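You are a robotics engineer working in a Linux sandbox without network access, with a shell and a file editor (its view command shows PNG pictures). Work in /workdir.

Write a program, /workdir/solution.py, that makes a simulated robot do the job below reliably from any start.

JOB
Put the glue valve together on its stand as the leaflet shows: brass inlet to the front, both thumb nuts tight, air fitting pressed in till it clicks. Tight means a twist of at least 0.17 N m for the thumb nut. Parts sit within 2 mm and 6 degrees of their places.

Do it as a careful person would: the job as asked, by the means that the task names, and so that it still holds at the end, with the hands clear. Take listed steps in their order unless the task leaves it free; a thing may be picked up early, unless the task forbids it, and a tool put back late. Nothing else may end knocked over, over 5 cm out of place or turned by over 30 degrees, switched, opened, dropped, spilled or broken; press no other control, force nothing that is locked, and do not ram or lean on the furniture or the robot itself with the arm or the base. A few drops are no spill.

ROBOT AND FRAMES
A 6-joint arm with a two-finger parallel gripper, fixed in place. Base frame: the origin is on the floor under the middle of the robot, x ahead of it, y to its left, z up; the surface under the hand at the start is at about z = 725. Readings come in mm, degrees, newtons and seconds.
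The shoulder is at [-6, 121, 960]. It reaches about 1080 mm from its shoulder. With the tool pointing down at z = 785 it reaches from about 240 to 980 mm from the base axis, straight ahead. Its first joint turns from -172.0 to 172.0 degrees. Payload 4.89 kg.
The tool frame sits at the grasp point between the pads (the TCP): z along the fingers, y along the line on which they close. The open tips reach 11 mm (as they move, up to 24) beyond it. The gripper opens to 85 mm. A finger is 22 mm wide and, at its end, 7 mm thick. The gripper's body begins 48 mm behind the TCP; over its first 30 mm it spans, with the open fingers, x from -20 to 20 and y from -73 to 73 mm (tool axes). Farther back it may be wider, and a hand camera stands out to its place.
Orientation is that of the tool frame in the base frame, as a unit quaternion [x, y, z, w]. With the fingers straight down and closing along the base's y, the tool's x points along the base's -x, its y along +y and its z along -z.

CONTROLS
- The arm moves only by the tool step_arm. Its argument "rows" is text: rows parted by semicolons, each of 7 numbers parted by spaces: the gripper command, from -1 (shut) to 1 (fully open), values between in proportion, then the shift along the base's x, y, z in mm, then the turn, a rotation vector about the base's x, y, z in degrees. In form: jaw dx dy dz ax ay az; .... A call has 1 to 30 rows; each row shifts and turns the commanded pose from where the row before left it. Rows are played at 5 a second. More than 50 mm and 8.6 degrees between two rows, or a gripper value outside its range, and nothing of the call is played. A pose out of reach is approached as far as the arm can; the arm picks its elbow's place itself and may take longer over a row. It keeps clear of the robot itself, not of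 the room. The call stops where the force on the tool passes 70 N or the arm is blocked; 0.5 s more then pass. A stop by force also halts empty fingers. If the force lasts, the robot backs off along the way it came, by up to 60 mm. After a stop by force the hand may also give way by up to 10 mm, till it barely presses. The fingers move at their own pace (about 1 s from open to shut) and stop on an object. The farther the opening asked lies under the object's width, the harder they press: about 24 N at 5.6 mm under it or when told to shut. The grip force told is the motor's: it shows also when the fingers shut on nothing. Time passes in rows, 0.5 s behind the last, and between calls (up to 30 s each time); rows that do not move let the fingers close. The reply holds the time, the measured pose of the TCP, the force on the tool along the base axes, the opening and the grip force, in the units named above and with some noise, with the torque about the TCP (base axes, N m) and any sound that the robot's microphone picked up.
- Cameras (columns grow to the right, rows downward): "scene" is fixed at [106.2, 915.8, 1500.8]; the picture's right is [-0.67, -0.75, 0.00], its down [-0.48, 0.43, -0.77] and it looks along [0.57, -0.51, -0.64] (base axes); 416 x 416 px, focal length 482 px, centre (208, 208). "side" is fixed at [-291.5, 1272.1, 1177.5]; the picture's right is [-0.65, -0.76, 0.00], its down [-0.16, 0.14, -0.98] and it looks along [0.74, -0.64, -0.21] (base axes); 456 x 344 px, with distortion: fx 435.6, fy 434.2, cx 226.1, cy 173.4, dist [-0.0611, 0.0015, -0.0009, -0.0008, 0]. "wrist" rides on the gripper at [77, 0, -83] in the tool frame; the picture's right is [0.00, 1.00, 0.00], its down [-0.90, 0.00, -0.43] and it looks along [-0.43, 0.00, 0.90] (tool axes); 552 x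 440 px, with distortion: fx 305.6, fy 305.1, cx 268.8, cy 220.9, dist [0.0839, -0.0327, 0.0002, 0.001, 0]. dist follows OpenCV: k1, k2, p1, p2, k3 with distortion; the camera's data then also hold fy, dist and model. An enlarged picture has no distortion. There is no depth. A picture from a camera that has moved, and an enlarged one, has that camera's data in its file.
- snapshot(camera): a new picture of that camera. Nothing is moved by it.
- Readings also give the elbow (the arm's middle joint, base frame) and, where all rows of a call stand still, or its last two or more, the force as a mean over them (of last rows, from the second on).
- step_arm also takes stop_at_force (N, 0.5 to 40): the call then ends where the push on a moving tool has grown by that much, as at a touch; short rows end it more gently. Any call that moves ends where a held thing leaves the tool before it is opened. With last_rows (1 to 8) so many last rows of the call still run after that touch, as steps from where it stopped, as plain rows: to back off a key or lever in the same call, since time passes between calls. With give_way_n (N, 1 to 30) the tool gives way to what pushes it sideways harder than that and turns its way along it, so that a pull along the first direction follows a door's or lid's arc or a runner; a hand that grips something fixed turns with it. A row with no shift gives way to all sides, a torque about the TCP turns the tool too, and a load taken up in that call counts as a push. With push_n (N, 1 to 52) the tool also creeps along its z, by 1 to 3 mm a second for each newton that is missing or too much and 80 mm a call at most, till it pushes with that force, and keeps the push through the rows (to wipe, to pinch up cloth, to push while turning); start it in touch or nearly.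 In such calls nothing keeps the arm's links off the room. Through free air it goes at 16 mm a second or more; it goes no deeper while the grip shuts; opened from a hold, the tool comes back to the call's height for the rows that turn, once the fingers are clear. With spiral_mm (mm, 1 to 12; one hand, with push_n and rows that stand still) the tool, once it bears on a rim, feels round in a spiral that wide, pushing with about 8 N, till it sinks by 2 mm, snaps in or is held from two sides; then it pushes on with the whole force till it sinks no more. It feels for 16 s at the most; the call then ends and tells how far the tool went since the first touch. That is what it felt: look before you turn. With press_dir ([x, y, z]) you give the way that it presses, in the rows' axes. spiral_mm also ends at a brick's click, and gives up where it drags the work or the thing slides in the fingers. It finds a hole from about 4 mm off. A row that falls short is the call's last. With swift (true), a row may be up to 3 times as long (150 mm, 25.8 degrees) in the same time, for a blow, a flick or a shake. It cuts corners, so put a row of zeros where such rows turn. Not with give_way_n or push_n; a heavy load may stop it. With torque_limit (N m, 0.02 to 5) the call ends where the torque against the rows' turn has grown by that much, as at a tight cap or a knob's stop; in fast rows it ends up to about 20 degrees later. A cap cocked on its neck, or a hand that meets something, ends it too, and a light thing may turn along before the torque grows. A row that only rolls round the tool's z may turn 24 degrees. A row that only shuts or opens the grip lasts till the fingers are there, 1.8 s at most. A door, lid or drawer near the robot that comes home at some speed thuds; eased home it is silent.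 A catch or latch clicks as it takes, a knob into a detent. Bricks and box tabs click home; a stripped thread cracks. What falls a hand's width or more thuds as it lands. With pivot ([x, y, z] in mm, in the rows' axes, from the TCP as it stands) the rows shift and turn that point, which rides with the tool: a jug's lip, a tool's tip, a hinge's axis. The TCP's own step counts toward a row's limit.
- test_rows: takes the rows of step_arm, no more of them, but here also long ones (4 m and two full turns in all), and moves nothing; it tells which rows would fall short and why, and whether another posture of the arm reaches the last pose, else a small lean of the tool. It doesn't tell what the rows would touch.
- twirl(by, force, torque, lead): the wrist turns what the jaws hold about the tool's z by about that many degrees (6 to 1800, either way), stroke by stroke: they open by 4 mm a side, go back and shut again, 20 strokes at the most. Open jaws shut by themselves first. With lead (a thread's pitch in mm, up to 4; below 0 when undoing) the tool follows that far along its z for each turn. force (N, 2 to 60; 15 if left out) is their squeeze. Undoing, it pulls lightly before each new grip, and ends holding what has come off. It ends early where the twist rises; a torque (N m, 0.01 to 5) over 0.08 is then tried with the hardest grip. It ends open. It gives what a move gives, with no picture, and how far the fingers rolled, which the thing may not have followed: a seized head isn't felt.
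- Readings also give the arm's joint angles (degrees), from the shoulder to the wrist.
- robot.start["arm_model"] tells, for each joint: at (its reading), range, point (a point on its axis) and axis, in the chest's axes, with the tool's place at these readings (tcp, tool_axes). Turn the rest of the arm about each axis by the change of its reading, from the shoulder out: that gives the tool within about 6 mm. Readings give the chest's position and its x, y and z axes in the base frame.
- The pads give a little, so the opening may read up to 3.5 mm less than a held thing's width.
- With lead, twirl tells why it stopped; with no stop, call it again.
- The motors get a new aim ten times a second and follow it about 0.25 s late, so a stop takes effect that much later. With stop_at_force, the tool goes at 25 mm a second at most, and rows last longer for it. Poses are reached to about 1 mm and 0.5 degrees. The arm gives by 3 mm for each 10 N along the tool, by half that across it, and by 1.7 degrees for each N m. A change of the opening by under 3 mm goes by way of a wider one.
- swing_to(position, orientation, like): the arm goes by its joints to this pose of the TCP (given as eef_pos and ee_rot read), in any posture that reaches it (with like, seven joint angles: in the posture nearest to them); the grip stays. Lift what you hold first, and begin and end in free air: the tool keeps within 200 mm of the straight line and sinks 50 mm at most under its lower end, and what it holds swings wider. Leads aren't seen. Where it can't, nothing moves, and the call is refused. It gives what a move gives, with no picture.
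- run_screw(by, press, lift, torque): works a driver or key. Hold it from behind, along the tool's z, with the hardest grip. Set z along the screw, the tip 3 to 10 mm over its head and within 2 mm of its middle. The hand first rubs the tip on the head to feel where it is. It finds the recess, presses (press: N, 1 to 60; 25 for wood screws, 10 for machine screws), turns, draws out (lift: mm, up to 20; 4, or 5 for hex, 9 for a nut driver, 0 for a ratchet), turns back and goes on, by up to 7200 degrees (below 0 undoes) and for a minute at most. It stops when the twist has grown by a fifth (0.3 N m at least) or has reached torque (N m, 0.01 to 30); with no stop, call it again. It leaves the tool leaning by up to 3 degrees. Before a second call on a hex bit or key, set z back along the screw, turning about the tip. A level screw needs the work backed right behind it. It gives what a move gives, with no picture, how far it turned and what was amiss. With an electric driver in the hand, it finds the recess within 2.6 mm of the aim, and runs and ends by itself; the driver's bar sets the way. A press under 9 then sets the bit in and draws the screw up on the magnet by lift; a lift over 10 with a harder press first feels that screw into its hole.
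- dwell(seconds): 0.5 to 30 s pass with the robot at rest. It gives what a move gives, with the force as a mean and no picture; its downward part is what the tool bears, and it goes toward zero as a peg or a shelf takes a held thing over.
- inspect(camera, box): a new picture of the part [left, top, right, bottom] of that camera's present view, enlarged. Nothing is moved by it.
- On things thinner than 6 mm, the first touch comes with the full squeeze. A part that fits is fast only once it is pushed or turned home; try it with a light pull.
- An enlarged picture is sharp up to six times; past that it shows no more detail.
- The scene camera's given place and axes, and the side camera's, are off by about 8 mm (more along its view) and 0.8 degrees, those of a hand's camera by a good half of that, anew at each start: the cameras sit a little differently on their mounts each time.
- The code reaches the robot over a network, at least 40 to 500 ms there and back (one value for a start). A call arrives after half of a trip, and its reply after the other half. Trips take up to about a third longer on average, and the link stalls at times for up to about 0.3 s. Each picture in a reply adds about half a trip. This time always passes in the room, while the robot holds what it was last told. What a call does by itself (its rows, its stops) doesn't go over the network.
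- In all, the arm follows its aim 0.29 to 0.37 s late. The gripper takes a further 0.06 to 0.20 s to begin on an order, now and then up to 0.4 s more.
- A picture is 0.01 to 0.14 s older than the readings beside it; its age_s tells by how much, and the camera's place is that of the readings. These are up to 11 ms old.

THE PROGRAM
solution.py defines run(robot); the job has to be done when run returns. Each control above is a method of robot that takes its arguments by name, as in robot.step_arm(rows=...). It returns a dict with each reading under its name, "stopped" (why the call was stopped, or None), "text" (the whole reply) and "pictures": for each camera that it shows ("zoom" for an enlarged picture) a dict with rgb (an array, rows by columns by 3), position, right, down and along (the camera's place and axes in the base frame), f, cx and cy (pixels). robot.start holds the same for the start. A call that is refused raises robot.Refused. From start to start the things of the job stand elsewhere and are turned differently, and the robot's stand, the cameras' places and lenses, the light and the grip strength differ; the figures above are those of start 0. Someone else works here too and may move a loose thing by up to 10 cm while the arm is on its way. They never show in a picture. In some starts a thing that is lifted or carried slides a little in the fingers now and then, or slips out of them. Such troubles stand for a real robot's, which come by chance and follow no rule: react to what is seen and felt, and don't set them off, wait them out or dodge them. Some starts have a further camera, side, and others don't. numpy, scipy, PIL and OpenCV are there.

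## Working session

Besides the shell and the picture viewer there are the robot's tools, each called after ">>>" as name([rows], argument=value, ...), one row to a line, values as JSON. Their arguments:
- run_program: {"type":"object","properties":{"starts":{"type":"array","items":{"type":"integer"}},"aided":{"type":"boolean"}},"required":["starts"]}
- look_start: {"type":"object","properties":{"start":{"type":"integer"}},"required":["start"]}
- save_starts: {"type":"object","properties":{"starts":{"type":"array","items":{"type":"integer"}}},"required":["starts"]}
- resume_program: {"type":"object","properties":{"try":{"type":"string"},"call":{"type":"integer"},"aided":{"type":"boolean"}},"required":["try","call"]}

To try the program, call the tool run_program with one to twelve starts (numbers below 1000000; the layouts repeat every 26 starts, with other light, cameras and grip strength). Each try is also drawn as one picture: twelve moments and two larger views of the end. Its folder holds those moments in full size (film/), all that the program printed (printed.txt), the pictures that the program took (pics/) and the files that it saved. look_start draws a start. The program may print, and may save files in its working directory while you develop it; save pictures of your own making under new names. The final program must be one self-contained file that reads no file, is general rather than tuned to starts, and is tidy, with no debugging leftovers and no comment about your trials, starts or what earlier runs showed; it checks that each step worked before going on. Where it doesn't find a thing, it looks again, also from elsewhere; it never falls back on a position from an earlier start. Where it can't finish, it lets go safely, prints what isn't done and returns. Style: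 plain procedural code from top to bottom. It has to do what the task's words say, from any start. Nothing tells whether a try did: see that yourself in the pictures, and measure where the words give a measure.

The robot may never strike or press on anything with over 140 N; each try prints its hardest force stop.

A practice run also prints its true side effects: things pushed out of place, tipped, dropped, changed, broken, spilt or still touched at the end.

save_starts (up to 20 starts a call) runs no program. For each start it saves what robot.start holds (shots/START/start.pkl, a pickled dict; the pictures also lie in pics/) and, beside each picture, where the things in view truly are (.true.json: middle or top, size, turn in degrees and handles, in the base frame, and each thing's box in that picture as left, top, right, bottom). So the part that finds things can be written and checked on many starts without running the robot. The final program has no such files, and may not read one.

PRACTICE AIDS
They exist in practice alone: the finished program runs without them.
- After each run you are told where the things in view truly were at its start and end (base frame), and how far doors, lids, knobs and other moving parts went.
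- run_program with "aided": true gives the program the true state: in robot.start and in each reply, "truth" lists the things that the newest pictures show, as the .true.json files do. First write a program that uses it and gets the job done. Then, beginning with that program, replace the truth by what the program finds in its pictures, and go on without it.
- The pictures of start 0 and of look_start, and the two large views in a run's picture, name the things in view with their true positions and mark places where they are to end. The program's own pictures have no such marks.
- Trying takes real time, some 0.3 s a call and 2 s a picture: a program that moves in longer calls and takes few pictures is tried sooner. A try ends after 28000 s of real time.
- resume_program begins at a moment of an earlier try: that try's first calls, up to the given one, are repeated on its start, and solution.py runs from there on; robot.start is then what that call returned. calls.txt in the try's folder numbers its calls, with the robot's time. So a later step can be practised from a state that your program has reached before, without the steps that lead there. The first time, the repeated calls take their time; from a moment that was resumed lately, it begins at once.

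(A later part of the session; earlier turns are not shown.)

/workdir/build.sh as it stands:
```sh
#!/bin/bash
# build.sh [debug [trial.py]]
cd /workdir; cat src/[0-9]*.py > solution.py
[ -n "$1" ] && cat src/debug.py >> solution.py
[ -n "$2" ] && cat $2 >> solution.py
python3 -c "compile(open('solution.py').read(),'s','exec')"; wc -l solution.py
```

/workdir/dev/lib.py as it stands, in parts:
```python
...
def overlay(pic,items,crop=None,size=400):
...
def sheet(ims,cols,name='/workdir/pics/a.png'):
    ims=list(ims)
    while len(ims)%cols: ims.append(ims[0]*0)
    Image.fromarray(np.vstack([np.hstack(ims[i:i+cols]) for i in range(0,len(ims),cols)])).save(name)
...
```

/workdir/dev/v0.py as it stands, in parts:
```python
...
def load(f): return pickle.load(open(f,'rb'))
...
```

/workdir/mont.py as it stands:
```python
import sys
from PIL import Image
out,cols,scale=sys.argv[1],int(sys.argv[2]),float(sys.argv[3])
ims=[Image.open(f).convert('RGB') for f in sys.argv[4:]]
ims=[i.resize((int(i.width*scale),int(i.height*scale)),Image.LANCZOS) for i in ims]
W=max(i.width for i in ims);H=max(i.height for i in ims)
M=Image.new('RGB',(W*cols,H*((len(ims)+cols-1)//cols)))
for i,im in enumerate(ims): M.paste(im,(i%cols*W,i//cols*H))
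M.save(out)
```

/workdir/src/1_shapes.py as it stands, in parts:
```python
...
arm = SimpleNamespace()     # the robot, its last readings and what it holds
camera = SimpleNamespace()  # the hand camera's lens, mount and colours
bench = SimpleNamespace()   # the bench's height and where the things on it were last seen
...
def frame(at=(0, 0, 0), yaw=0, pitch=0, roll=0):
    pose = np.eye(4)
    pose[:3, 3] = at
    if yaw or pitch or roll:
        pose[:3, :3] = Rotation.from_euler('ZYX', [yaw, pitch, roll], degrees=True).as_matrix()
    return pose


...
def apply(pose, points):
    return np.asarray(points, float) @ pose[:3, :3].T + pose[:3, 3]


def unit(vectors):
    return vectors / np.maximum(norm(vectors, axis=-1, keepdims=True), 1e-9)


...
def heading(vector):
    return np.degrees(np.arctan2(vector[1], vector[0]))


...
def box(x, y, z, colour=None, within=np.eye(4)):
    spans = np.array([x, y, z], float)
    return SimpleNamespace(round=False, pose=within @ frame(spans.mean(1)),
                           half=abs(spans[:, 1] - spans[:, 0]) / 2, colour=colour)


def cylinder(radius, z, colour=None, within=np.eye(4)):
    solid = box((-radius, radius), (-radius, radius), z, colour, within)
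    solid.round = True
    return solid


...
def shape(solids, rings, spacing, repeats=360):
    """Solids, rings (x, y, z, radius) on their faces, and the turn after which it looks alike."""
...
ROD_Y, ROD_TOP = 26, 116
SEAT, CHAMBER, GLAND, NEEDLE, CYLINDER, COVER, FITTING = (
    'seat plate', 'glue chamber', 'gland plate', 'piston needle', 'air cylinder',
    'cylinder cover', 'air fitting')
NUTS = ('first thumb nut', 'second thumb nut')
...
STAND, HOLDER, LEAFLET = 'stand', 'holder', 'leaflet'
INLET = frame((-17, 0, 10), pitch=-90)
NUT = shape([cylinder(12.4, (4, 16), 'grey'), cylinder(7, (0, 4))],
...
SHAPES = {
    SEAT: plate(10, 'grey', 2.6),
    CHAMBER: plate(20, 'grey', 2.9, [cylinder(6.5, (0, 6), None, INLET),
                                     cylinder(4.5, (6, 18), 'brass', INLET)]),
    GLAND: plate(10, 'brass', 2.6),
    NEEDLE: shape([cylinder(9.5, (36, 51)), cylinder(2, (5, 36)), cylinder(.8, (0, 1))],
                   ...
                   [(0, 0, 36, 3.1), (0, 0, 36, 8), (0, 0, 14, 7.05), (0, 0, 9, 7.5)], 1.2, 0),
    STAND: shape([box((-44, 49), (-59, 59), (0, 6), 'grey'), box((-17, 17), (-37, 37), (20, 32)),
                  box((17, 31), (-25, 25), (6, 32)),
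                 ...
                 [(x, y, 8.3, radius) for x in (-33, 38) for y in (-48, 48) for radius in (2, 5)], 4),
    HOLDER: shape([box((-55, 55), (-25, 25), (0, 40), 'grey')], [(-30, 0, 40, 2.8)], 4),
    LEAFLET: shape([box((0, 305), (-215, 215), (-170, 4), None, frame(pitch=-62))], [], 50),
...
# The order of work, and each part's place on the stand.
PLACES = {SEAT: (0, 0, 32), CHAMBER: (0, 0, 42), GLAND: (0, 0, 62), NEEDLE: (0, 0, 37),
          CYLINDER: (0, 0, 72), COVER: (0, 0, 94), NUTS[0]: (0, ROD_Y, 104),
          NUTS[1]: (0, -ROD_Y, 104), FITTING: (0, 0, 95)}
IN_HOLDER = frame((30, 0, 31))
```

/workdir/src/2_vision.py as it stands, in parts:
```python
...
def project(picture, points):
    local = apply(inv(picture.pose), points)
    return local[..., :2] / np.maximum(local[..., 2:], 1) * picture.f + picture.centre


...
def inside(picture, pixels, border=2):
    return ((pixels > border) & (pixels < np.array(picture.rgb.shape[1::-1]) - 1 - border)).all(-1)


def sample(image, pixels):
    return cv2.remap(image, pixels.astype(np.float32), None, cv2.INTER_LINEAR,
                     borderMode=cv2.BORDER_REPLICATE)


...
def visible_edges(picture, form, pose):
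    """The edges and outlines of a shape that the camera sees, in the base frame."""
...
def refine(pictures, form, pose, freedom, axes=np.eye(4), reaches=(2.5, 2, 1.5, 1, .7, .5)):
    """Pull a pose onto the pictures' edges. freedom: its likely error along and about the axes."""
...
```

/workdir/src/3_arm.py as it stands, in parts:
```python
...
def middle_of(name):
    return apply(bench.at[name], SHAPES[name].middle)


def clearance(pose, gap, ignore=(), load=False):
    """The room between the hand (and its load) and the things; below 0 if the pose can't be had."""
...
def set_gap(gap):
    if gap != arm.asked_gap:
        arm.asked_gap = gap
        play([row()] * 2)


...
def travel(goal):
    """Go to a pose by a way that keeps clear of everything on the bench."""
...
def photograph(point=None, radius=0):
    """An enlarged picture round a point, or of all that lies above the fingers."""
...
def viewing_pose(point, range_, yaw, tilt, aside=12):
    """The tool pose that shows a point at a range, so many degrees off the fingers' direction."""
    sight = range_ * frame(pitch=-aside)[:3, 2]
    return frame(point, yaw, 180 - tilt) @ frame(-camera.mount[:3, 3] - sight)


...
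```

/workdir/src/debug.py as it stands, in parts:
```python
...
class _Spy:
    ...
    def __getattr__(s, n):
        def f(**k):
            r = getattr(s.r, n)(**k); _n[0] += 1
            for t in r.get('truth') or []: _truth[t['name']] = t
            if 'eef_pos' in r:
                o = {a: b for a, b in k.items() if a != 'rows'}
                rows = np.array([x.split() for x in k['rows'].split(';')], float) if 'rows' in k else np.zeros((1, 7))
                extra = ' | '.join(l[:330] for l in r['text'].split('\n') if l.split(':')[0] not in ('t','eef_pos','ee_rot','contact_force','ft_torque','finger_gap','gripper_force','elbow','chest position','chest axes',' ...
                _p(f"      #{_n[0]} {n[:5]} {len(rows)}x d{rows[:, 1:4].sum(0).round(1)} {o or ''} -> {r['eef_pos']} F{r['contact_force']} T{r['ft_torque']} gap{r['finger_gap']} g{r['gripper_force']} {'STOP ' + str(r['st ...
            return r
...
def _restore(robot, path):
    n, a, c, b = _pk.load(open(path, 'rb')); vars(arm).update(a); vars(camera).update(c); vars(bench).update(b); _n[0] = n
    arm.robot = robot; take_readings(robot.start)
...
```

```bash
cd /workdir && cat dev/lib.py && ls runs/009_start5/pics | head -60 | tr '\n' ' '
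cat > trials/a.py <<'E'
def _trial(robot):
    _restore(robot, '/workdir/runs/009_start5/state49.pkl')
    ps = []
    for yaw, tilt in ((0, 60), (35, 60), (70, 60), (90, 55), (60, 30), (0, 20), (-60, 30), (-90, 55), (-70, 60), (-35, 60), (-120, 35), (120, 35), (0, -15)):
        pt = apply(bench.at[STAND], (0, 0, 55))
        pose = viewing_pose(pt, 215, yaw, tilt, 10)
        if clearance(pose, 85) > 10:
            travel(pose)
            ps.append(photograph(pt, 80))
    _pk.dump((ps, bench.at[STAND], camera.correction), open('ps.pkl', 'wb'))
E
./build.sh debug trials/a.py
```

```text
import glob,pickle,json,time,sys
from PIL import Image
for f in sorted(glob.glob('/workdir/src/[0-9]*.py')): exec(compile(open(f).read(),f,'exec'))
camera.correction=np.eye(4); bench.z=725.
def overlay(pic,items,crop=None,size=400):
    im=np.clip(pic.rgb*1.3,0,255).astype(np.uint8)
    if crop is None: c=np.array(im.shape[1::-1])/2;h=im.shape[1]/2
    else:
        c=project(pic,crop[0]); h=crop[1]*pic.f/norm(pic.eye-crop[0])
    k=size/2/h
    M=np.array([[k,0,size/2-k*c[0]],[0,k,size/2-k*c[1]]])
    im=cv2.warpAffine(im,M,(size,size),flags=cv2.INTER_CUBIC)
    for j,(name,pose,txt) in enumerate(items):
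        for u in project(pic,visible_edges(pic,SHAPES[name],pose)[:,0]):
            v=M@[*u,1]; cv2.circle(im,(int(v[0]*16),int(v[1]*16)),10,(255,0,0),-1,cv2.LINE_AA,4)
        cv2.putText(im,txt,(2,12+14*j),0,.42,(255,255,0))
    return im
def sheet(ims,cols,name='/workdir/pics/a.png'):
    ims=list(ims)
    while len(ims)%cols: ims.append(ims[0]*0)
    Image.fromarray(np.vstack([np.hstack(ims[i:i+cols]) for i in range(0,len(ims),cols)])).save(name)
def loadpic(f):
    if f.endswith('pkl'):
        d=pickle.load(open(f,'rb')); d=d['pictures']['zoom'] if 'pictures' in d else d
    else:
        d=json.load(open(f[:-4]+'.json')); d['rgb']=np.array(Image.open(f).convert('RGB'))
    return as_picture(d)
000_scene.json 000_scene.png 000_side.json 000_side.png 000_wrist.json 000_wrist.png 003_zoom.json 003_zoom.png 006_zoom.json 006_zoom.png 008_zoom.json 008_zoom.png 010_zoom.json 010_zoom.png 013_zoom.json 013_zoom.png 015_zoom.json 015_zoom.png 018_zoom.json 018_zoom.png 020_zoom.json 020_zoom.png 023_zoom.json 023_zoom.png 025_zoom.json 025_zoom.png 028_zoom.json 028_zoom.png 030_zoom.json 030_zoom.png 033_zoom.json 033_zoom.png 035_zoom.json 035_zoom.png 038_zoom.json 038_zoom.png 041_zoom.json 041_zoom.png 043_zoom.json 043_zoom.png 046_zoom.json 046_zoom.png 048_zoom.json 048_zoom.png 051_zoom.json 051_zoom.png 054_zoom.json 054_zoom.png 056_zoom.json 056_zoom.png 059_zoom.json 059_zoom.png 061_zoom.json 061_zoom.png 064_zoom.json 064_zoom.png 066_zoom.json 066_zoom.png 070_zoom.json 070_zoom.png 1206 solution.py
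```

>>> resume_program(try="runs/009_start5", call=49)

```text
start 5: the program ran to its end; ended at 112 s after 17 calls; force stops 0; side effects: none; picture: runs/011_start5/film.png
truly, at the start (base frame, mm): seat plate middle [766.0, 567.0, 730.0], turned -140.0 degrees; glue chamber middle [464.0, 695.0, 735.0], turned -141.0 degrees; gland plate middle [631.0, 530.0, 730.0], turned -59.0 degrees; air cylinder middle [742.0, 179.0, 736.0], turned -20.0 degrees; cylinder cover middle [580.0, 397.0, 730.0], turned -1.0 degrees; piston needle middle [502.0, 167.0, 734.0], turned -157.0 degrees; thumb nut middle [587.0, 757.0, 733.0], turned -84.0 degrees; thumb nut middle [729.0, 664.0, 733.0], turned 44.0 degrees; air fitting middle [760.0, 300.0, 774.0], turned 0.0 degrees
truly, at the end (base frame, mm): seat plate middle [766.0, 567.0, 730.0], turned -140.0 degrees; glue chamber middle [464.0, 695.0, 735.0], turned -141.0 degrees; gland plate middle [631.0, 530.0, 730.0], turned -59.0 degrees; air cylinder middle [742.0, 179.0, 736.0], turned -20.0 degrees; cylinder cover middle [580.0, 397.0, 730.0], turned -1.0 degrees; piston needle middle [502.0, 167.0, 734.0], turned -157.0 degrees; thumb nut middle [587.0, 757.0, 733.0], turned -84.0 degrees; thumb nut middle [729.0, 664.0, 733.0], turned 44.0 degrees; air fitting middle [760.0, 300.0, 774.0], turned 0.0 degrees; leaflet middle [989.0, 440.0, 858.0], turned -90.0 degrees
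```

```bash
cd /workdir && cat > dev/dims.py <<'E'
exec(open('/workdir/dev/lib.py').read())
def strength(pics,form,poses):
    tot=0;n=0
    for p,pose in zip(pics,poses):
        e=visible_edges(p,form,pose)
        px=project(p,e[:,0]); al=unit(project(p,e[:,0]+.1*e[:,1])-px); ac=al[:,::-1]*(-1,1)
        g=norm(sample(p.rgb,(px+.7*ac)[None])[0]-sample(p.rgb,(px-.7*ac)[None])[0],axis=1)
        tot+=(np.sqrt(g)*inside(p,px)).sum(); n+=inside(p,px).sum()
    return tot/n
def fitdims(pics,poses,make,P,rounds=((3,.5),(1,.2),(.6,.1)),free=(2,2,2,.3,.3,.3)):
    for span,step in rounds:
        for k in P:
            vals=P[k]+np.arange(-span,span+.01,step)
            sc=[strength(pics,make({**P,k:v}),poses) for v in vals]
            P[k]=round(float(vals[np.argmax(sc)]),2)
        r=[refine([p],make(P),q,free,reaches=(1,.7,.5)) for p,q in zip(pics,poses)]
        poses=[x[1] for x in r]
        print(P,np.round([x[0] for x in r],2),flush=True)
    return P,poses
E
cat > dev/d1.py <<'E'
exec(open('/workdir/dev/dims.py').read())
ps,S,C=pickle.load(open('runs/011_start5/ps.pkl','rb'))
def make(P):
    P=SimpleNamespace(**P)
    return shape([box((P.x0,P.x1), (-P.y,P.y), (0, P.z), 'grey'), box((-P.bx, P.bx), (-P.by, P.by), (P.bz0, P.bz1)),
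                  box((P.sx0, P.sx), (-P.sy, P.sy), (P.z, P.sz)),
                  *[cylinder(3, (P.bz1, P.top), None, frame((0, y, 0))) for y in (-ROD_Y, ROD_Y)],
                  *[cylinder(P.r, (P.z, P.hz), None, frame((x, y, 0))) for x in (P.hx0, P.hx1) for y in (-P.hy, P.hy)]],
                 [(x, y, P.hz, radius) for x in (P.hx0, P.hx1) for y in (-P.hy, P.hy) for radius in (P.r0, P.r)], 3)
P=dict(bz0=24,bz1=36,x0=-44,x1=49,y=59,z=6,bx=17,by=37,sx0=17,sx=31,sy=25,sz=36,top=114,r=5,hz=8.3,hx0=-33,hx1=38,hy=48,r0=2)
P,poses=fitdims(ps,[S]*len(ps),make,P)
SHAPES[STAND]=make(P)
for q in poses: print((inv(S)@q)[:3,3].round(2))
sheet([overlay(p,[(STAND,q,'')],(apply(S,(0,0,55)),80),520) for p,q in zip(ps,poses)][:6],3)
E
time python3 dev/d1.py
```

```text
{'bz0': 24.0, 'bz1': 35.0, 'x0': -44.0, 'x1': 48.5, 'y': 58.5, 'z': 5.5, 'bx': 17.0, 'by': 37.0, 'sx0': 16.5, 'sx': 31.0, 'sy': 24.5, 'sz': 33.0, 'top': 115.5, 'r': 2.0, 'hz': 8.3, 'hx0': -33.0, 'hx1': 38.5, 'hy': 48.5, 'r0': 2.0} [0.6  0.56 0.55 0.5  0.67 0.8  0.66 0.6 ]
{'bz0': 23.8, 'bz1': 35.0, 'x0': -44.2, 'x1': 48.7, 'y': 59.1, 'z': 5.3, 'bx': 16.8, 'by': 37.0, 'sx0': 16.5, 'sx': 31.0, 'sy': 24.9, 'sz': 33.2, 'top': 115.9, 'r': 2.0, 'hz': 8.3, 'hx0': -33.2, 'hx1': 38.3, 'hy': 48.3, 'r0': 2.0} [0.61 0.56 0.55 0.5  0.69 0.81 0.69 0.61]
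{'bz0': 23.8, 'bz1': 35.1, 'x0': -44.2, 'x1': 48.7, 'y': 59.0, 'z': 5.2, 'bx': 16.8, 'by': 37.0, 'sx0': 16.3, 'sx': 30.8, 'sy': 24.8, 'sz': 33.2, 'top': 115.3, 'r': 1.9, 'hz': 8.3, 'hx0': -33.2, 'hx1': 38.3, 'hy': 48.3, 'r0': 1.9} [0.62 0.57 0.56 0.5  0.68 0.82 0.69 0.61]
[ 0.06 -0.21  0.01]
[-0.28 -0.47  0.27]
[ 0.13 -0.25  0.19]
[ 0.27 -0.4   0.67]
[ 0.13 -0.23 -0.16]
[ 0.39 -0.   -0.69]
[-0.11  0.11  0.08]
[ 0.03  0.41 -0.56]
real	0m39.054s
user	0m37.732s
sys	0m1.418s
```

View /workdir/pics/a.png

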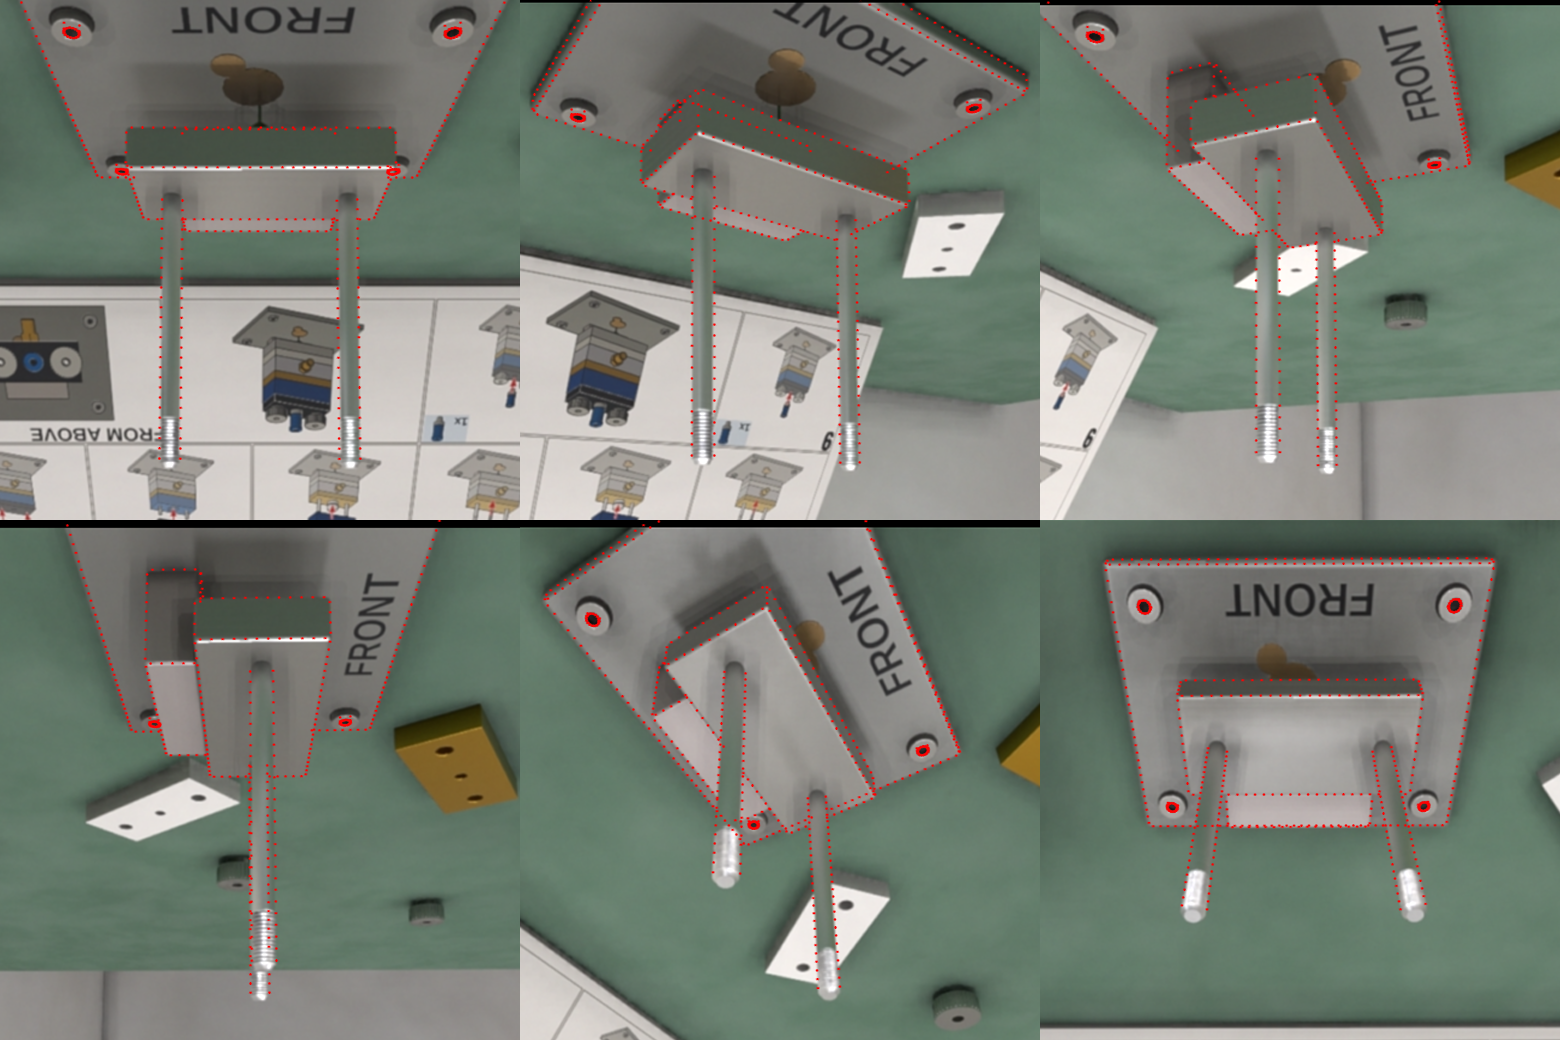

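```bash
cd /workdir && python3 - <<'E'
p='src/1_shapes.py'; s=open(p).read()
a=s.index("    STAND: shape("); b=s.index("    HOLDER: shape")
s=s[:a]+'''    STAND: shape([box((-44, 48.8), (-59, 59), (0, 5.3), 'grey'), box((-16.9, 16.9), (-37, 37), (24, 35.3)),
                  box((16.5, 31), (-24.9, 24.9), (5.3, 33.3)),
                  *[cylinder(2.9, (35.3, ROD_TOP - 1), None, frame((0, y, 0))) for y in (-ROD_Y, ROD_Y)],
                  *[cylinder(5, (5.3, 8.3), None, frame((x, y, 0))) for x, y in SCREWS]],
                 [(x, y, 8.3, radius) for x, y in SCREWS for radius in (2, 5)], 4),
'''+s[b:]
s=s.replace("INLET = frame(","SCREWS = list(product((-33.2, 38.3), (-48.3, 48.3)))\nINLET = frame(")
a=s.index("PLACES = "); b=s.index("IN_HOLDER")
s=s[:a]+'''PLACES = {SEAT: (0, 0, 36), CHAMBER: (0, 0, 46), GLAND: (0, 0, 66), NEEDLE: (0, 0, 41),
          CYLINDER: (0, 0, 76), COVER: (0, 0, 98), NUTS[0]: (0, ROD_Y, 108),
          NUTS[1]: (0, -ROD_Y, 108), FITTING: (0, 0, 99)}
'''+s[b:]
open(p,'w').write(s)
p='src/debug.py'; s=open(p).read()
s=s.replace('''{'STOP ' + str(r['stopped'])[:60] if r['stopped'] else ''} {extra}")''','''{'STOP' if r['stopped'] else ''} {extra}".replace("the force on the tool changed by as much as was asked; the commanded pose now lies on the row's line, as far along as the tool got", 'force'))''')
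open(p,'w').write(s)
E
./build.sh debug
```

```text
1197 solution.py
```

>>> run_program(starts=[5], aided=true)

```text
start 5: the program ran to its end; ended at 253 s after 135 calls; force stops 0; side effects: valve needle is still touched; picture: runs/012_start5/film.png
truly, at the start (base frame, mm): seat plate middle [766.0, 567.0, 730.0], turned -140.0 degrees; glue chamber middle [464.0, 695.0, 735.0], turned -141.0 degrees; gland plate middle [631.0, 530.0, 730.0], turned -59.0 degrees; air cylinder middle [742.0, 179.0, 736.0], turned -20.0 degrees; cylinder cover middle [580.0, 397.0, 730.0], turned -1.0 degrees; piston needle middle [502.0, 167.0, 734.0], turned -157.0 degrees; thumb nut middle [587.0, 757.0, 733.0], turned -84.0 degrees; thumb nut middle [729.0, 664.0, 733.0], turned 44.0 degrees; air fitting middle [760.0, 300.0, 774.0], turned 0.0 degrees
truly, at the end (base frame, mm): seat plate middle [720.0, 440.0, 766.0], turned -90.0 degrees; glue chamber middle [710.0, 440.0, 781.0], turned -90.0 degrees; gland plate middle [720.0, 440.0, 796.0], turned -90.0 degrees; air cylinder middle [742.0, 179.0, 736.0], turned -20.0 degrees; cylinder cover middle [580.0, 397.0, 730.0], turned -1.0 degrees; piston needle middle [719.0, 441.0, 834.0], turned 179.0 degrees; thumb nut middle [587.0, 757.0, 733.0], turned -84.0 degrees; thumb nut middle [729.0, 664.0, 733.0], turned 44.0 degrees; air fitting middle [760.0, 300.0, 774.0], turned 0.0 degrees; leaflet middle [989.0, 440.0, 858.0], turned -90.0 degrees
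sure_in_hand()
    ~~~~~~~~~~~~~~~^^
  File "solution.py", line 1173, in g
    try: r = f(*a, **k)
             ~^^^^^^^^^
  File "solution.py", line 1045, in measure_in_hand
    raise Setback(f'the {name} is not seen in the fingers')
<run_path>.Setback: the piston needle is not seen in the fingers
```

```bash
cd /workdir && sed -n '/calib/p;/> put_plate/,$p' runs/012_start5/log.txt | cut -c1-200 | grep -v '^  File\|^    [~a-z]*[~^]' | head -130; python3 mont.py pics/a.png 5 1 $(ls runs/012_start5/o*.jpg | tail -15)
```

```text
  calib [-4.3 1.0 0.6 | z0.0 x0.0 y-0.2] [718.9 442.4 724.0 | z0.1 x-0.0 y0.1]
> put_plate (seat plate) #62 cpu22
      #63 step_ 6x d[-54.4 -44.  100.4]  -> [710.1, 525.0, 894.5] F[-0.3, -1.2, -0.2] T[-0.01, 0.01, -0.02] gap33.8 g35.0  
      #64 step_ 8x d[ -49.  -121.    -0.5]  -> [661.5, 404.4, 893.7] F[-1.1, 0.4, 0.1] T[-0.01, -0.03, 0.0] gap33.8 g34.7  
      #65 step_ 4x d[ 57.7  38.6 -17.1]  -> [717.7, 443.6, 877.0] F[-0.5, 0.3, -0.7] T[-0.06, -0.01, 0.01] gap33.8 g34.3  
    refine o12 #66 seat plate 1 (0.87,[716.7 444.9 852.5 | z179.9 x-0.2 y0.5]) moved 2.2
    refine o13 #66 seat plate 1 (0.87,[716.7 444.9 852.5 | z179.9 x-0.2 y0.5]) moved 0.1
  in hand [-1.3 1.1 24.5 | z-90.2 x0.2 y-179.7] None
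      #67 step_ 3x d[ 2.6 -2.4 -9.5]  -> [721.1, 440.6, 867.5] F[0.8, -0.4, -1.0] T[0.02, -0.01, 0.0] gap33.8 g34.7  
      #68 step_ 2x d[-0.8  0.6  0. ]  -> [720.4, 441.2, 867.4] F[-0.1, -1.2, -0.6] T[0.01, 0.01, 0.01] gap33.8 g35.6  
      #69 step_ 11x d[ -0.1   0.  -10.9] {'stop_at_force': 5} -> [719.8, 441.1, 856.6] F[-0.7, -0.5, 0.4] T[-0.02, 0.01, 0.01] gap33.8 g34.5  
      #70 step_ 26x d[  0.5   0.1 -75.1] {'stop_at_force': 8} -> [720.5, 441.6, 785.2] F[0.5, -0.4, -0.4] T[0.03, 0.0, -0.01] gap33.8 g34.7 STOP stopped in row 26: force
      #71 step_ 2x d[0. 0. 0.]  -> [720.5, 441.6, 785.4] F[0.9, 0.6, 0.4] T[0.04, 0.02, 0.0] gap33.8 g34.6  mean force: [0.01, 0.29, 0.48]
      #72 step_ 2x d[0. 0. 0.]  -> [720.5, 441.6, 785.5] F[1.0, 0.9, -0.1] T[0.02, 0.0, 0.04] gap41.9 g0.1  mean force: [0.32, -0.2, 0.09]
      #73 step_ 6x d[ 0.  0. 45.]  -> [720.1, 441.5, 829.6] F[-0.7, -0.4, 0.0] T[0.0, -0.01, 0.01] gap41.9 g0.1  
      #74 step_ 3x d[ 0.2 -0.3 49.9]  -> [719.9, 441.3, 879.7] F[-0.4, -1.0, 0.4] T[-0.01, -0.01, -0.01] gap41.9 g0.2  
> pick_up (glue chamber) #74 cpu23
      #75 step_ 2x d[0. 0. 0.]  -> [719.9, 441.3, 879.6] F[-0.4, -1.3, 0.0] T[0.0, 0.02, 0.02] gap85.1 g0.0  mean force: [0.17, 0.04, 0.08]
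      #76 step_ 11x d[-255.   314.7  -32.4]  -> [465.5, 756.9, 847.6] F[0.0, -0.3, 0.0] T[0.04, 0.02, -0.04] gap85.1 g0.0  
    refine o14 #77 glue chamber 1 (0.96,[468.7 690.9 724.5 | z-50.8 x-0.4 y1.9]) moved 0.7
      #78 step_ 5x d[ -0.1 -51.5  14.5]  -> [465.8, 704.8, 861.9] F[0.0, -0.9, 0.0] T[0.01, -0.01, -0.01] gap85.1 g0.1  
    refine o15 #79 glue chamber 2 (0.90,[468.9 690.9 724.4 | z-50.9 x0.1 y1.6]) moved 0.2
  measure (glue chamber) = True
  best_grasp (glue chamber) = grasp[485.7 703.5 755.7 | z39.1 x1.6 y179.9] w34.0 gap50.0 direct=True cost10 spare105
      #80 step_ 2x d[0. 0. 0.]  -> [465.8, 704.8, 862.0] F[-0.9, 0.3, 0.1] T[-0.02, 0.02, -0.01] gap50.5 g0.0  mean force: [-0.13, 0.02, 0.17]
      #81 step_ 10x d[ 20.6  -2.3 -61.4]  -> [485.8, 701.9, 801.4] F[0.3, 0.8, -0.5] T[0.01, 0.0, -0.02] gap50.5 g0.0  
      #82 step_ 2x d[ 0.6  0.6 -0.8]  -> [486.4, 702.6, 800.4] F[1.4, -0.2, 0.2] T[0.05, 0.01, 0.0] gap50.5 g0.1  
    refine o16 #83 glue chamber 1 (0.89,[468.9 690.8 724.6 | z-50.7 x0.2 y1.3]) moved 0.2
  still_there (glue chamber) = True
      #84 step_ 12x d[ -0.7   0.9 -44.7] {'stop_at_force': 5} -> [484.6, 703.9, 755.9] F[0.6, -0.3, -0.5] T[-0.01, 0.01, 0.02] gap50.5 g0.1  
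      #85 step_ 2x d[0. 0. 0.]  -> [485.5, 703.5, 756.6] F[0.2, -0.8, 1.5] T[-0.04, -0.04, 0.03] gap34.1 g34.8  mean force: [0.54, -0.22, 0.48]
      #86 step_ 7x d[ 0.9 -1.  44. ]  -> [485.7, 702.5, 799.6] F[-0.1, 0.5, -1.7] T[0.05, -0.01, 0.01] gap34.1 g34.7  
> put_plate (glue chamber) #86 cpu23
      #87 step_ 5x d[ 0.   0.  94.4]  -> [485.4, 702.6, 894.3] F[-0.5, 0.1, -1.0] T[0.01, -0.05, -0.03] gap34.1 g34.7  
      #88 step_ 13x d[ 233.5 -239.3   -0.3]  -> [720.3, 463.2, 894.2] F[0.2, 1.1, -1.4] T[0.07, 0.01, -0.02] gap34.1 g34.5  
      #89 step_ 2x d[ -1.4   0.1 -10. ]  -> [718.8, 463.5, 884.3] F[-0.4, 0.3, -1.8] T[0.02, -0.01, 0.01] gap34.1 g35.0  
    refine o17 #90 glue chamber 1 (0.85,[718.3 444.3 852.7 | z0.9 x0.4 y-0.3]) moved 1.7
    refine o18 #90 glue chamber 1 (0.85,[718.3 444.3 852.7 | z0.9 x0.5 y-0.3]) moved 0.8
  in hand [19.2 0.5 31.6 | z89.5 x-0.4 y179.5] None
      #91 step_ 3x d[ 1.2 -1.6 -9.9]  -> [720.1, 462.2, 874.1] F[-0.4, -0.3, -1.1] T[0.01, -0.03, 0.01] gap34.1 g35.7  
      #92 step_ 11x d[ -0.1  -0.3 -10.7] {'stop_at_force': 5} -> [719.5, 461.7, 863.4] F[2.1, 0.3, -0.6] T[0.01, -0.04, 0.05] gap34.1 g34.7  
      #93 step_ 22x d[  0.5   0.2 -65. ] {'stop_at_force': 8} -> [720.1, 461.9, 802.5] F[0.4, -0.2, 0.1] T[0.03, 0.05, 0.02] gap34.1 g34.4 STOP stopped in row 22: force
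      #94 step_ 2x d[0. 0. 0.]  -> [720.1, 461.9, 802.5] F[0.2, 0.7, -0.3] T[0.04, 0.03, 0.01] gap34.1 g34.6  mean force: [0.43, 0.04, -0.18]
      #95 step_ 2x d[0. 0. 0.]  -> [720.1, 461.9, 802.5] F[-0.8, 0.3, 0.5] T[0.02, 0.01, -0.04] gap40.6 g0.1  mean force: [0.05, -0.25, -0.01]
      #96 step_ 6x d[ 0.  0. 45.]  -> [720.0, 461.9, 847.0] F[0.2, 0.2, -0.1] T[0.01, 0.02, 0.01] gap40.6 g0.0  
      #97 step_ 2x d[ 0.  -0.  39.4]  -> [719.9, 461.8, 887.4] F[1.2, 0.1, -0.1] T[-0.02, 0.03, -0.01] gap40.6 g0.0  
> pick_up (gland plate) #97 cpu24
      #98 step_ 2x d[0. 0. 0.]  -> [719.9, 461.8, 887.2] F[0.3, 0.0, -0.3] T[-0.03, 0.02, 0.01] gap85.0 g0.0  mean force: [-0.27, -0.23, 0.13]
      #99 step_ 5x d[-86.9 129.2 -45.6]  -> [634.0, 590.8, 841.7] F[0.0, -0.5, 0.0] T[0.01, 0.0, 0.0] gap85.0 g0.1  
    refine o19 #100 gland plate 1 (0.97,[630.2 532.6 724.0 | z31.2 x-0.1 y-2.4]) moved 0.9
      #101 step_ 5x d[ -1.6 -50.7  14.6]  -> [631.0, 540.6, 856.0] F[-0.1, 0.5, -0.1] T[0.0, -0.02, 0.02] gap85.0 g0.1  
    refine o20 #102 gland plate 2 (0.93,[629.8 532.4 724.5 | z31.2 x0.4 y0.7]) moved 0.7
  measure (gland plate) = True
  best_grasp (gland plate) = grasp[630.2 532.4 749.3 | z121.2 x0.7 y179.6] w34.0 gap50.0 direct=True cost0 spare143
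      #103 step_ 2x d[0. 0. 0.]  -> [630.9, 540.7, 855.9] F[0.1, 0.5, -0.2] T[-0.02, 0.0, 0.03] gap50.0 g0.1  mean force: [-0.05, -0.11, -0.03]
      #104 step_ 8x d[ -0.1  -8.3 -61.6]  -> [631.4, 531.8, 794.3] F[-0.2, 0.4, 0.0] T[0.0, 0.02, 0.0] gap50.0 g0.1  
      #105 step_ 2x d[-0.6  0.6 -0. ]  -> [630.8, 532.8, 794.5] F[-0.1, 0.4, -0.6] T[0.05, -0.02, -0.01] gap50.0 g0.1  
    refine o21 #106 gland plate 1 (0.95,[629.8 532.8 724.4 | z31.2 x0.6 y0.5]) moved 0.5
  still_there (gland plate) = True
      #107 step_ 12x d[ -0.6  -0.4 -45.2] {'stop_at_force': 5} -> [629.8, 532.8, 747.9] F[-0.1, -0.6, 0.5] T[-0.01, 0.0, -0.01] gap50.0 g0.1  
      #108 step_ 2x d[0. 0. 0.]  -> [629.8, 533.0, 748.4] F[0.0, 0.6, 0.4] T[-0.03, -0.03, -0.03] gap33.9 g34.5  mean force: [0.16, -0.08, 0.27]
      #109 step_ 7x d[ 1.  -0.6 45.9]  -> [630.2, 532.1, 793.6] F[0.2, -0.1, -2.1] T[0.01, 0.02, 0.02] gap33.9 g34.4  
> put_plate (gland plate) #109 cpu24
      #110 step_ 5x d[  0.    0.  100.4]  -> [631.3, 531.6, 893.9] F[0.0, -0.2, -2.0] T[-0.01, -0.04, 0.01] gap33.9 g34.2  
      #111 step_ 6x d[ 87.8 -88.5   0.1]  -> [719.9, 443.2, 893.5] F[0.0, 0.4, -2.1] T[-0.03, 0.04, 0.0] gap33.9 g34.8  
      #112 step_ 2x d[ -0.8  -0.1 -17.6]  -> [717.7, 443.7, 876.8] F[-0.2, -0.3, -2.8] T[-0.01, -0.02, -0.01] gap33.9 g34.3  
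    refine o22 #113 gland plate 1 (0.92,[717.1 443.5 853.2 | z0.2 x0.1 y-0.1]) moved 0.8
    refine o23 #113 gland plate 1 (0.92,[717.1 443.5 853.2 | z0.2 x0.1 y-0.1]) moved 0.3
  in hand [0.2 0.6 23.6 | z90.1 x0.0 y-179.9] None
      #114 step_ 3x d[  2.   -1.1 -10.2]  -> [719.8, 442.2, 866.0] F[0.0, 0.3, -2.6] T[-0.01, -0.01, -0.01] gap33.9 g34.7  
      #115 step_ 2x d[-0.1  0.4  0.6]  -> [719.7, 442.5, 866.9] F[0.2, 0.4, -2.2] T[0.01, -0.04, 0.02] gap33.9 g34.2  
      #116 step_ 12x d[  0.    0.1 -11.3] {'stop_at_force': 5} -> [720.0, 442.8, 856.5] F[0.2, -0.6, -2.1] T[0.04, 0.02, -0.02] gap33.9 g34.3  
      #117 step_ 16x d[ -0.3  -0.2 -45.9] {'stop_at_force': 8} -> [720.4, 442.8, 814.4] F[0.4, 0.1, 5.9] T[0.07, 0.12, 0.0] gap33.9 g34.2  
      #118 step_ 2x d[0. 0. 0.]  -> [720.4, 442.8, 814.4] F[-0.1, -0.3, -1.1] T[-0.05, -0.01, -0.03] gap40.5 g0.1  mean force: [-0.02, 0.09, 0.04]
      #119 step_ 6x d[ 0.  0. 45.]  -> [719.6, 442.2, 855.3] F[1.1, 0.7, 0.3] T[-0.03, 0.0, 0.02] gap40.5 g0.0  
      #120 step_ 2x d[ 0.1  0.4 23.3]  -> [719.9, 442.6, 879.5] F[0.3, -0.7, 0.8] T[0.02, 0.01, 0.03] gap40.5 g0.0  
> pick_up (piston needle) #120 cpu24
      #121 step_ 2x d[0. 0. 0.]  -> [719.8, 442.6, 879.4] F[-0.1, -0.1, -0.2] T[0.03, -0.02, 0.03] gap85.5 g0.1  mean force: [0.02, -0.02, -0.1]
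      #122 step_ 8x d[-207.6 -216.   -33. ]  -> [512.5, 227.6, 845.5] F[0.7, -0.1, -0.6] T[0.02, 0.03, -0.03] gap85.5 g0.1  
    refine o24 #123 piston needle 1 (0.64,[511.1 145.8 730.3 | z112.6 x0.0 y84.1]) moved 2.9
      #124 step_ 5x d[ -7.9 -51.2  14.7]  -> [503.8, 176.0, 860.3] F[-0.2, -0.7, 0.5] T[0.02, 0.0, -0.02] gap85.5 g0.1  
    refine o25 #125 piston needle 2 (0.62,[512.1 146.2 729.5 | z113.9 x-0.1 y85.0]) moved 1.3
  measure (piston needle) = True
  best_grasp (piston needle) = grasp[491.3 193.1 751.0 | z113.9 x0.0 y-140.0] w19.0 gap35.0 direct=True cost11 spare435
      #126 step_ 2x d[0. 0. 0.]  -> [503.9, 176.1, 860.4] F[0.9, -0.2, 0.5] T[-0.01, 0.02, 0.03] gap34.9 g0.0  mean force: [0.33, 0.16, -0.05]
      #127 step_ 13x d[-11.   13.4 -64.5]  -> [493.5, 189.6, 795.7] F[0.5, 0.2, -0.1] T[0.02, 0.0, 0.02] gap34.9 g0.0  
    refine o26 #128 piston needle 1 (0.62,[510.8 146.1 730.0 | z112.7 x-0.1 y85.4]) moved 1.4
  still_there (piston needle) = True
      #129 step_ 12x d[ -2.2   3.5 -44.7] {'stop_at_force': 5} -> [490.7, 192.7, 750.9] F[0.2, 0.0, 0.2] T[0.01, 0.01, -0.02] gap34.9 g0.1  
      #130 step_ 2x d[0. 0. 0.]  -> [490.8, 192.6, 750.9] F[-0.9, 0.4, 0.0] T[0.0, 0.02, 0.03] gap19.0 g34.8  mean force: [0.15, -0.07, 0.07]
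      #131 step_ 7x d[ 2.1 -3.1 45. ]  -> [493.2, 189.9, 795.4] F[1.1, 0.0, -1.3] T[0.02, -0.02, 0.02] gap19.0 g34.7  
> put_needle (piston needle) #131 cpu25
      #132 step_ 6x d[  0.    0.  148.6]  -> [493.7, 189.7, 944.0] F[-0.1, 1.0, 0.1] T[0.02, 0.0, 0.01] gap19.0 g34.9  
      #133 step_ 16x d[224.8 235.8  -0. ]  -> [717.5, 424.4, 944.8] F[-0.9, -0.5, 0.0] T[0.0, -0.02, -0.03] gap19.0 g34.6  
      #134 step_ 4x d[  1.    1.1 -80.1]  -> [718.7, 426.6, 864.0] F[0.7, -0.6, 0.2] T[-0.04, 0.01, 0.04] gap19.0 g34.9  
    refine o27 #135 piston needle 1 (0.11,[718.7 438.1 810.3 | z89.9 x0.3 y5.1]) moved 5.3
    refine o28 #135 piston needle 1 (0.27,[718.3 446.0 809.9 | z90.0 x0.3 y-7.0]) moved 3.3
!! measure_in_hand: the piston needle is not seen in the fingers #135
Traceback (most recent call last):
<run_path>.Setback: the piston needle is not seen in the fingers

end cpu 25.495178174
```

View /workdir/pics/a.png

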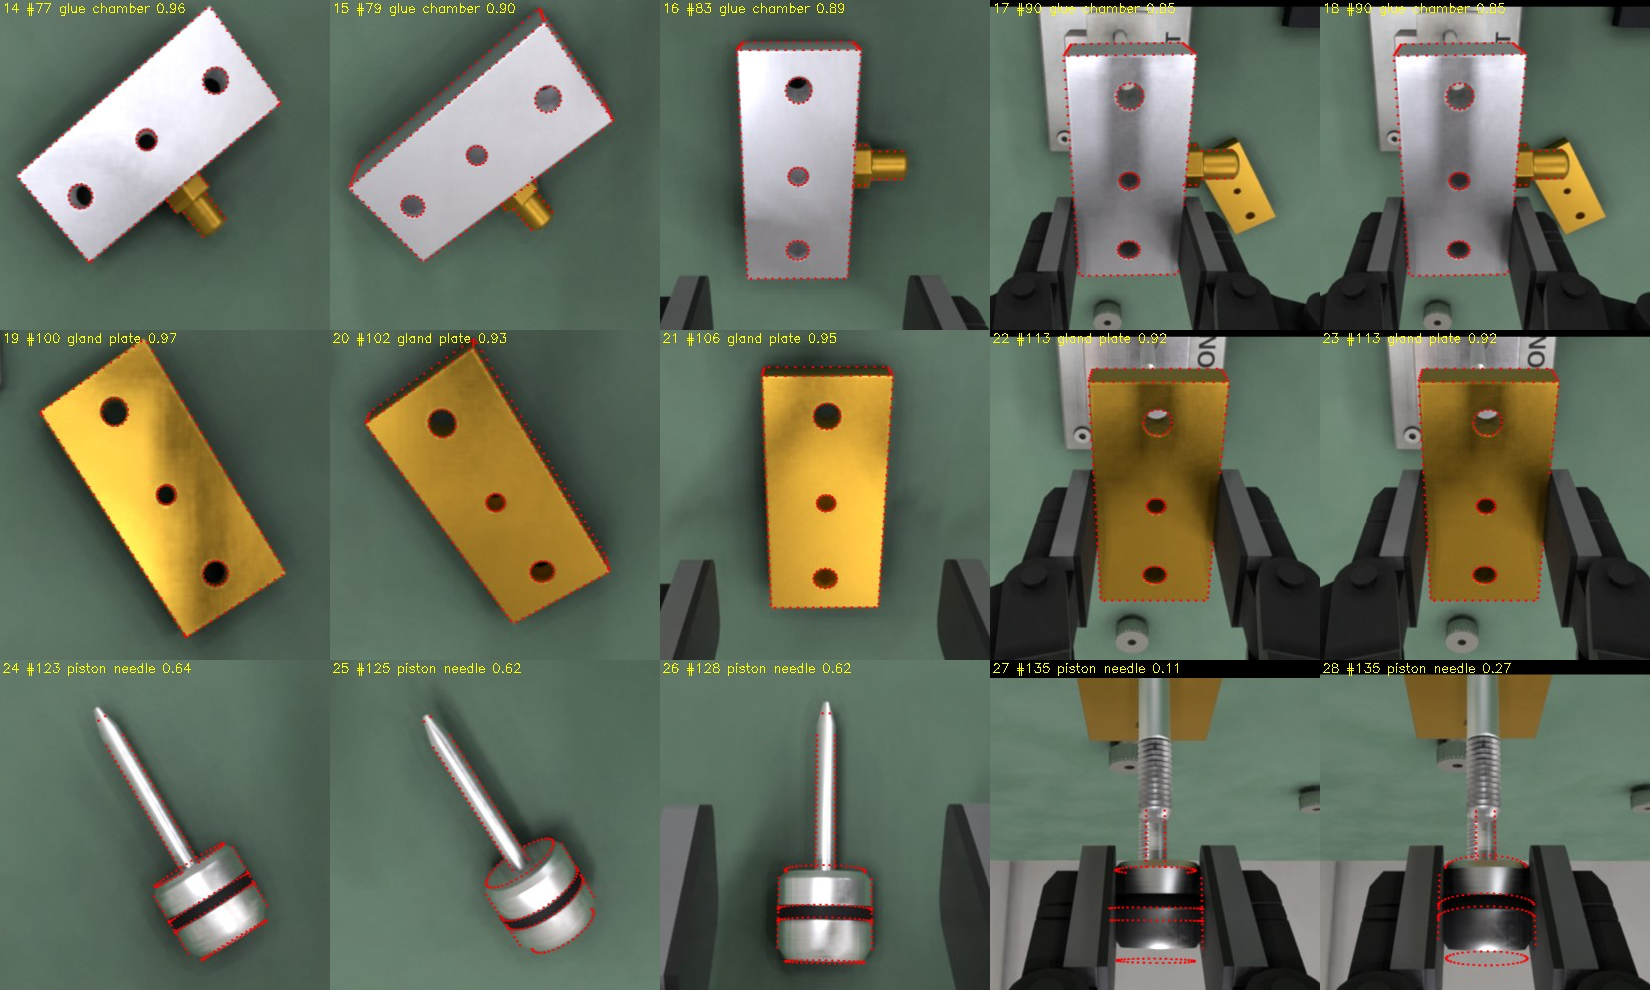

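```bash
cd /workdir && ls runs/012_start5/*.pkl && cat > trials/a.py <<'E'
def _trial(robot):
    _restore(robot, '/workdir/runs/012_start5/state120.pkl')
    set_gap(85)
    out = {}
    for name in (NEEDLE, CYLINDER, FITTING, HOLDER, COVER, CHAMBER, NUTS[1]):
        ps = []
        pt = middle_of(name)
        for yaw, tilt in ((0, 60), (45, 60), (100, 50), (60, 20), (0, 10), (-60, 30), (-80, 55), (-35, 60), (-120, 35), (0, -25)):
            pose = viewing_pose(pt, 200, yaw + heading(pt - arm.shoulder), tilt, 14)
            if clearance(pose, 85) > 10:
                travel(pose)
                p = photograph(pt, SHAPES[name].radius + 10); p.rgb = p.rgb.astype(np.float16)
                ps.append(p)
        out[name] = ps, bench.at[name]
    _pk.dump(out, open('ps.pkl', 'wb'))
E
./build.sh debug trials/a.py
```

```text
runs/012_start5/state120.pkl
runs/012_start5/state49.pkl
runs/012_start5/state74.pkl
runs/012_start5/state97.pkl
1212 solution.py
```

>>> resume_program(try="runs/012_start5", call=120)

```text
start 5: the program ran to its end; ended at 456 s after 113 calls; force stops 0; side effects: none; picture: runs/013_start5/film.png
truly, at the start (base frame, mm): seat plate middle [766.0, 567.0, 730.0], turned -140.0 degrees; glue chamber middle [464.0, 695.0, 735.0], turned -141.0 degrees; gland plate middle [631.0, 530.0, 730.0], turned -59.0 degrees; air cylinder middle [742.0, 179.0, 736.0], turned -20.0 degrees; cylinder cover middle [580.0, 397.0, 730.0], turned -1.0 degrees; piston needle middle [502.0, 167.0, 734.0], turned -157.0 degrees; thumb nut middle [587.0, 757.0, 733.0], turned -84.0 degrees; thumb nut middle [729.0, 664.0, 733.0], turned 44.0 degrees; air fitting middle [760.0, 300.0, 774.0], turned 0.0 degrees
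truly, at the end (base frame, mm): seat plate middle [720.0, 440.0, 766.0], turned -90.0 degrees; glue chamber middle [710.0, 440.0, 781.0], turned -90.0 degrees; gland plate middle [720.0, 440.0, 796.0], turned -90.0 degrees; air cylinder middle [742.0, 179.0, 736.0], turned -20.0 degrees; cylinder cover middle [580.0, 397.0, 730.0], turned -1.0 degrees; piston needle middle [502.0, 167.0, 734.0], turned -157.0 degrees; thumb nut middle [587.0, 757.0, 733.0], turned -84.0 degrees; thumb nut middle [729.0, 664.0, 733.0], turned 44.0 degrees; air fitting middle [760.0, 300.0, 774.0], turned 0.0 degrees; leaflet middle [989.0, 440.0, 858.0], turned -90.0 degrees
```

```bash
cd /workdir && cat > dev/d2.py <<'E'
exec(open('/workdir/dev/dims.py').read())
D=pickle.load(open('runs/013_start5/ps.pkl','rb'))
ims=[]
for name in (NEEDLE,FITTING,NUTS[1]):
    ps,T=D[name]
    for p in ps: p.rgb=p.rgb.astype(np.float32)
    s,T=refine(ps,SHAPES[name],T,(9,9,3,.1,.1,9))
    print(name,s,T[:3,3],len(ps))
    ims+=[overlay(p,[(name,T,'')],(apply(T,SHAPES[name].middle),SHAPES[name].radius+3),390) for p in (ps[0],ps[1],ps[3],ps[-2])]
sheet(ims,4)
E
python3 dev/d2.py
```

```text
piston needle 0.6566479189818032 [511.46738592 144.96418515 733.32824479] 7
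air fitting 0.5742490221843438 [759.15033657 302.36962168 755.13884143] 9
second thumb nut 0.5929985997437411 [728.16329514 665.92728651 723.9438082 ] 5
```

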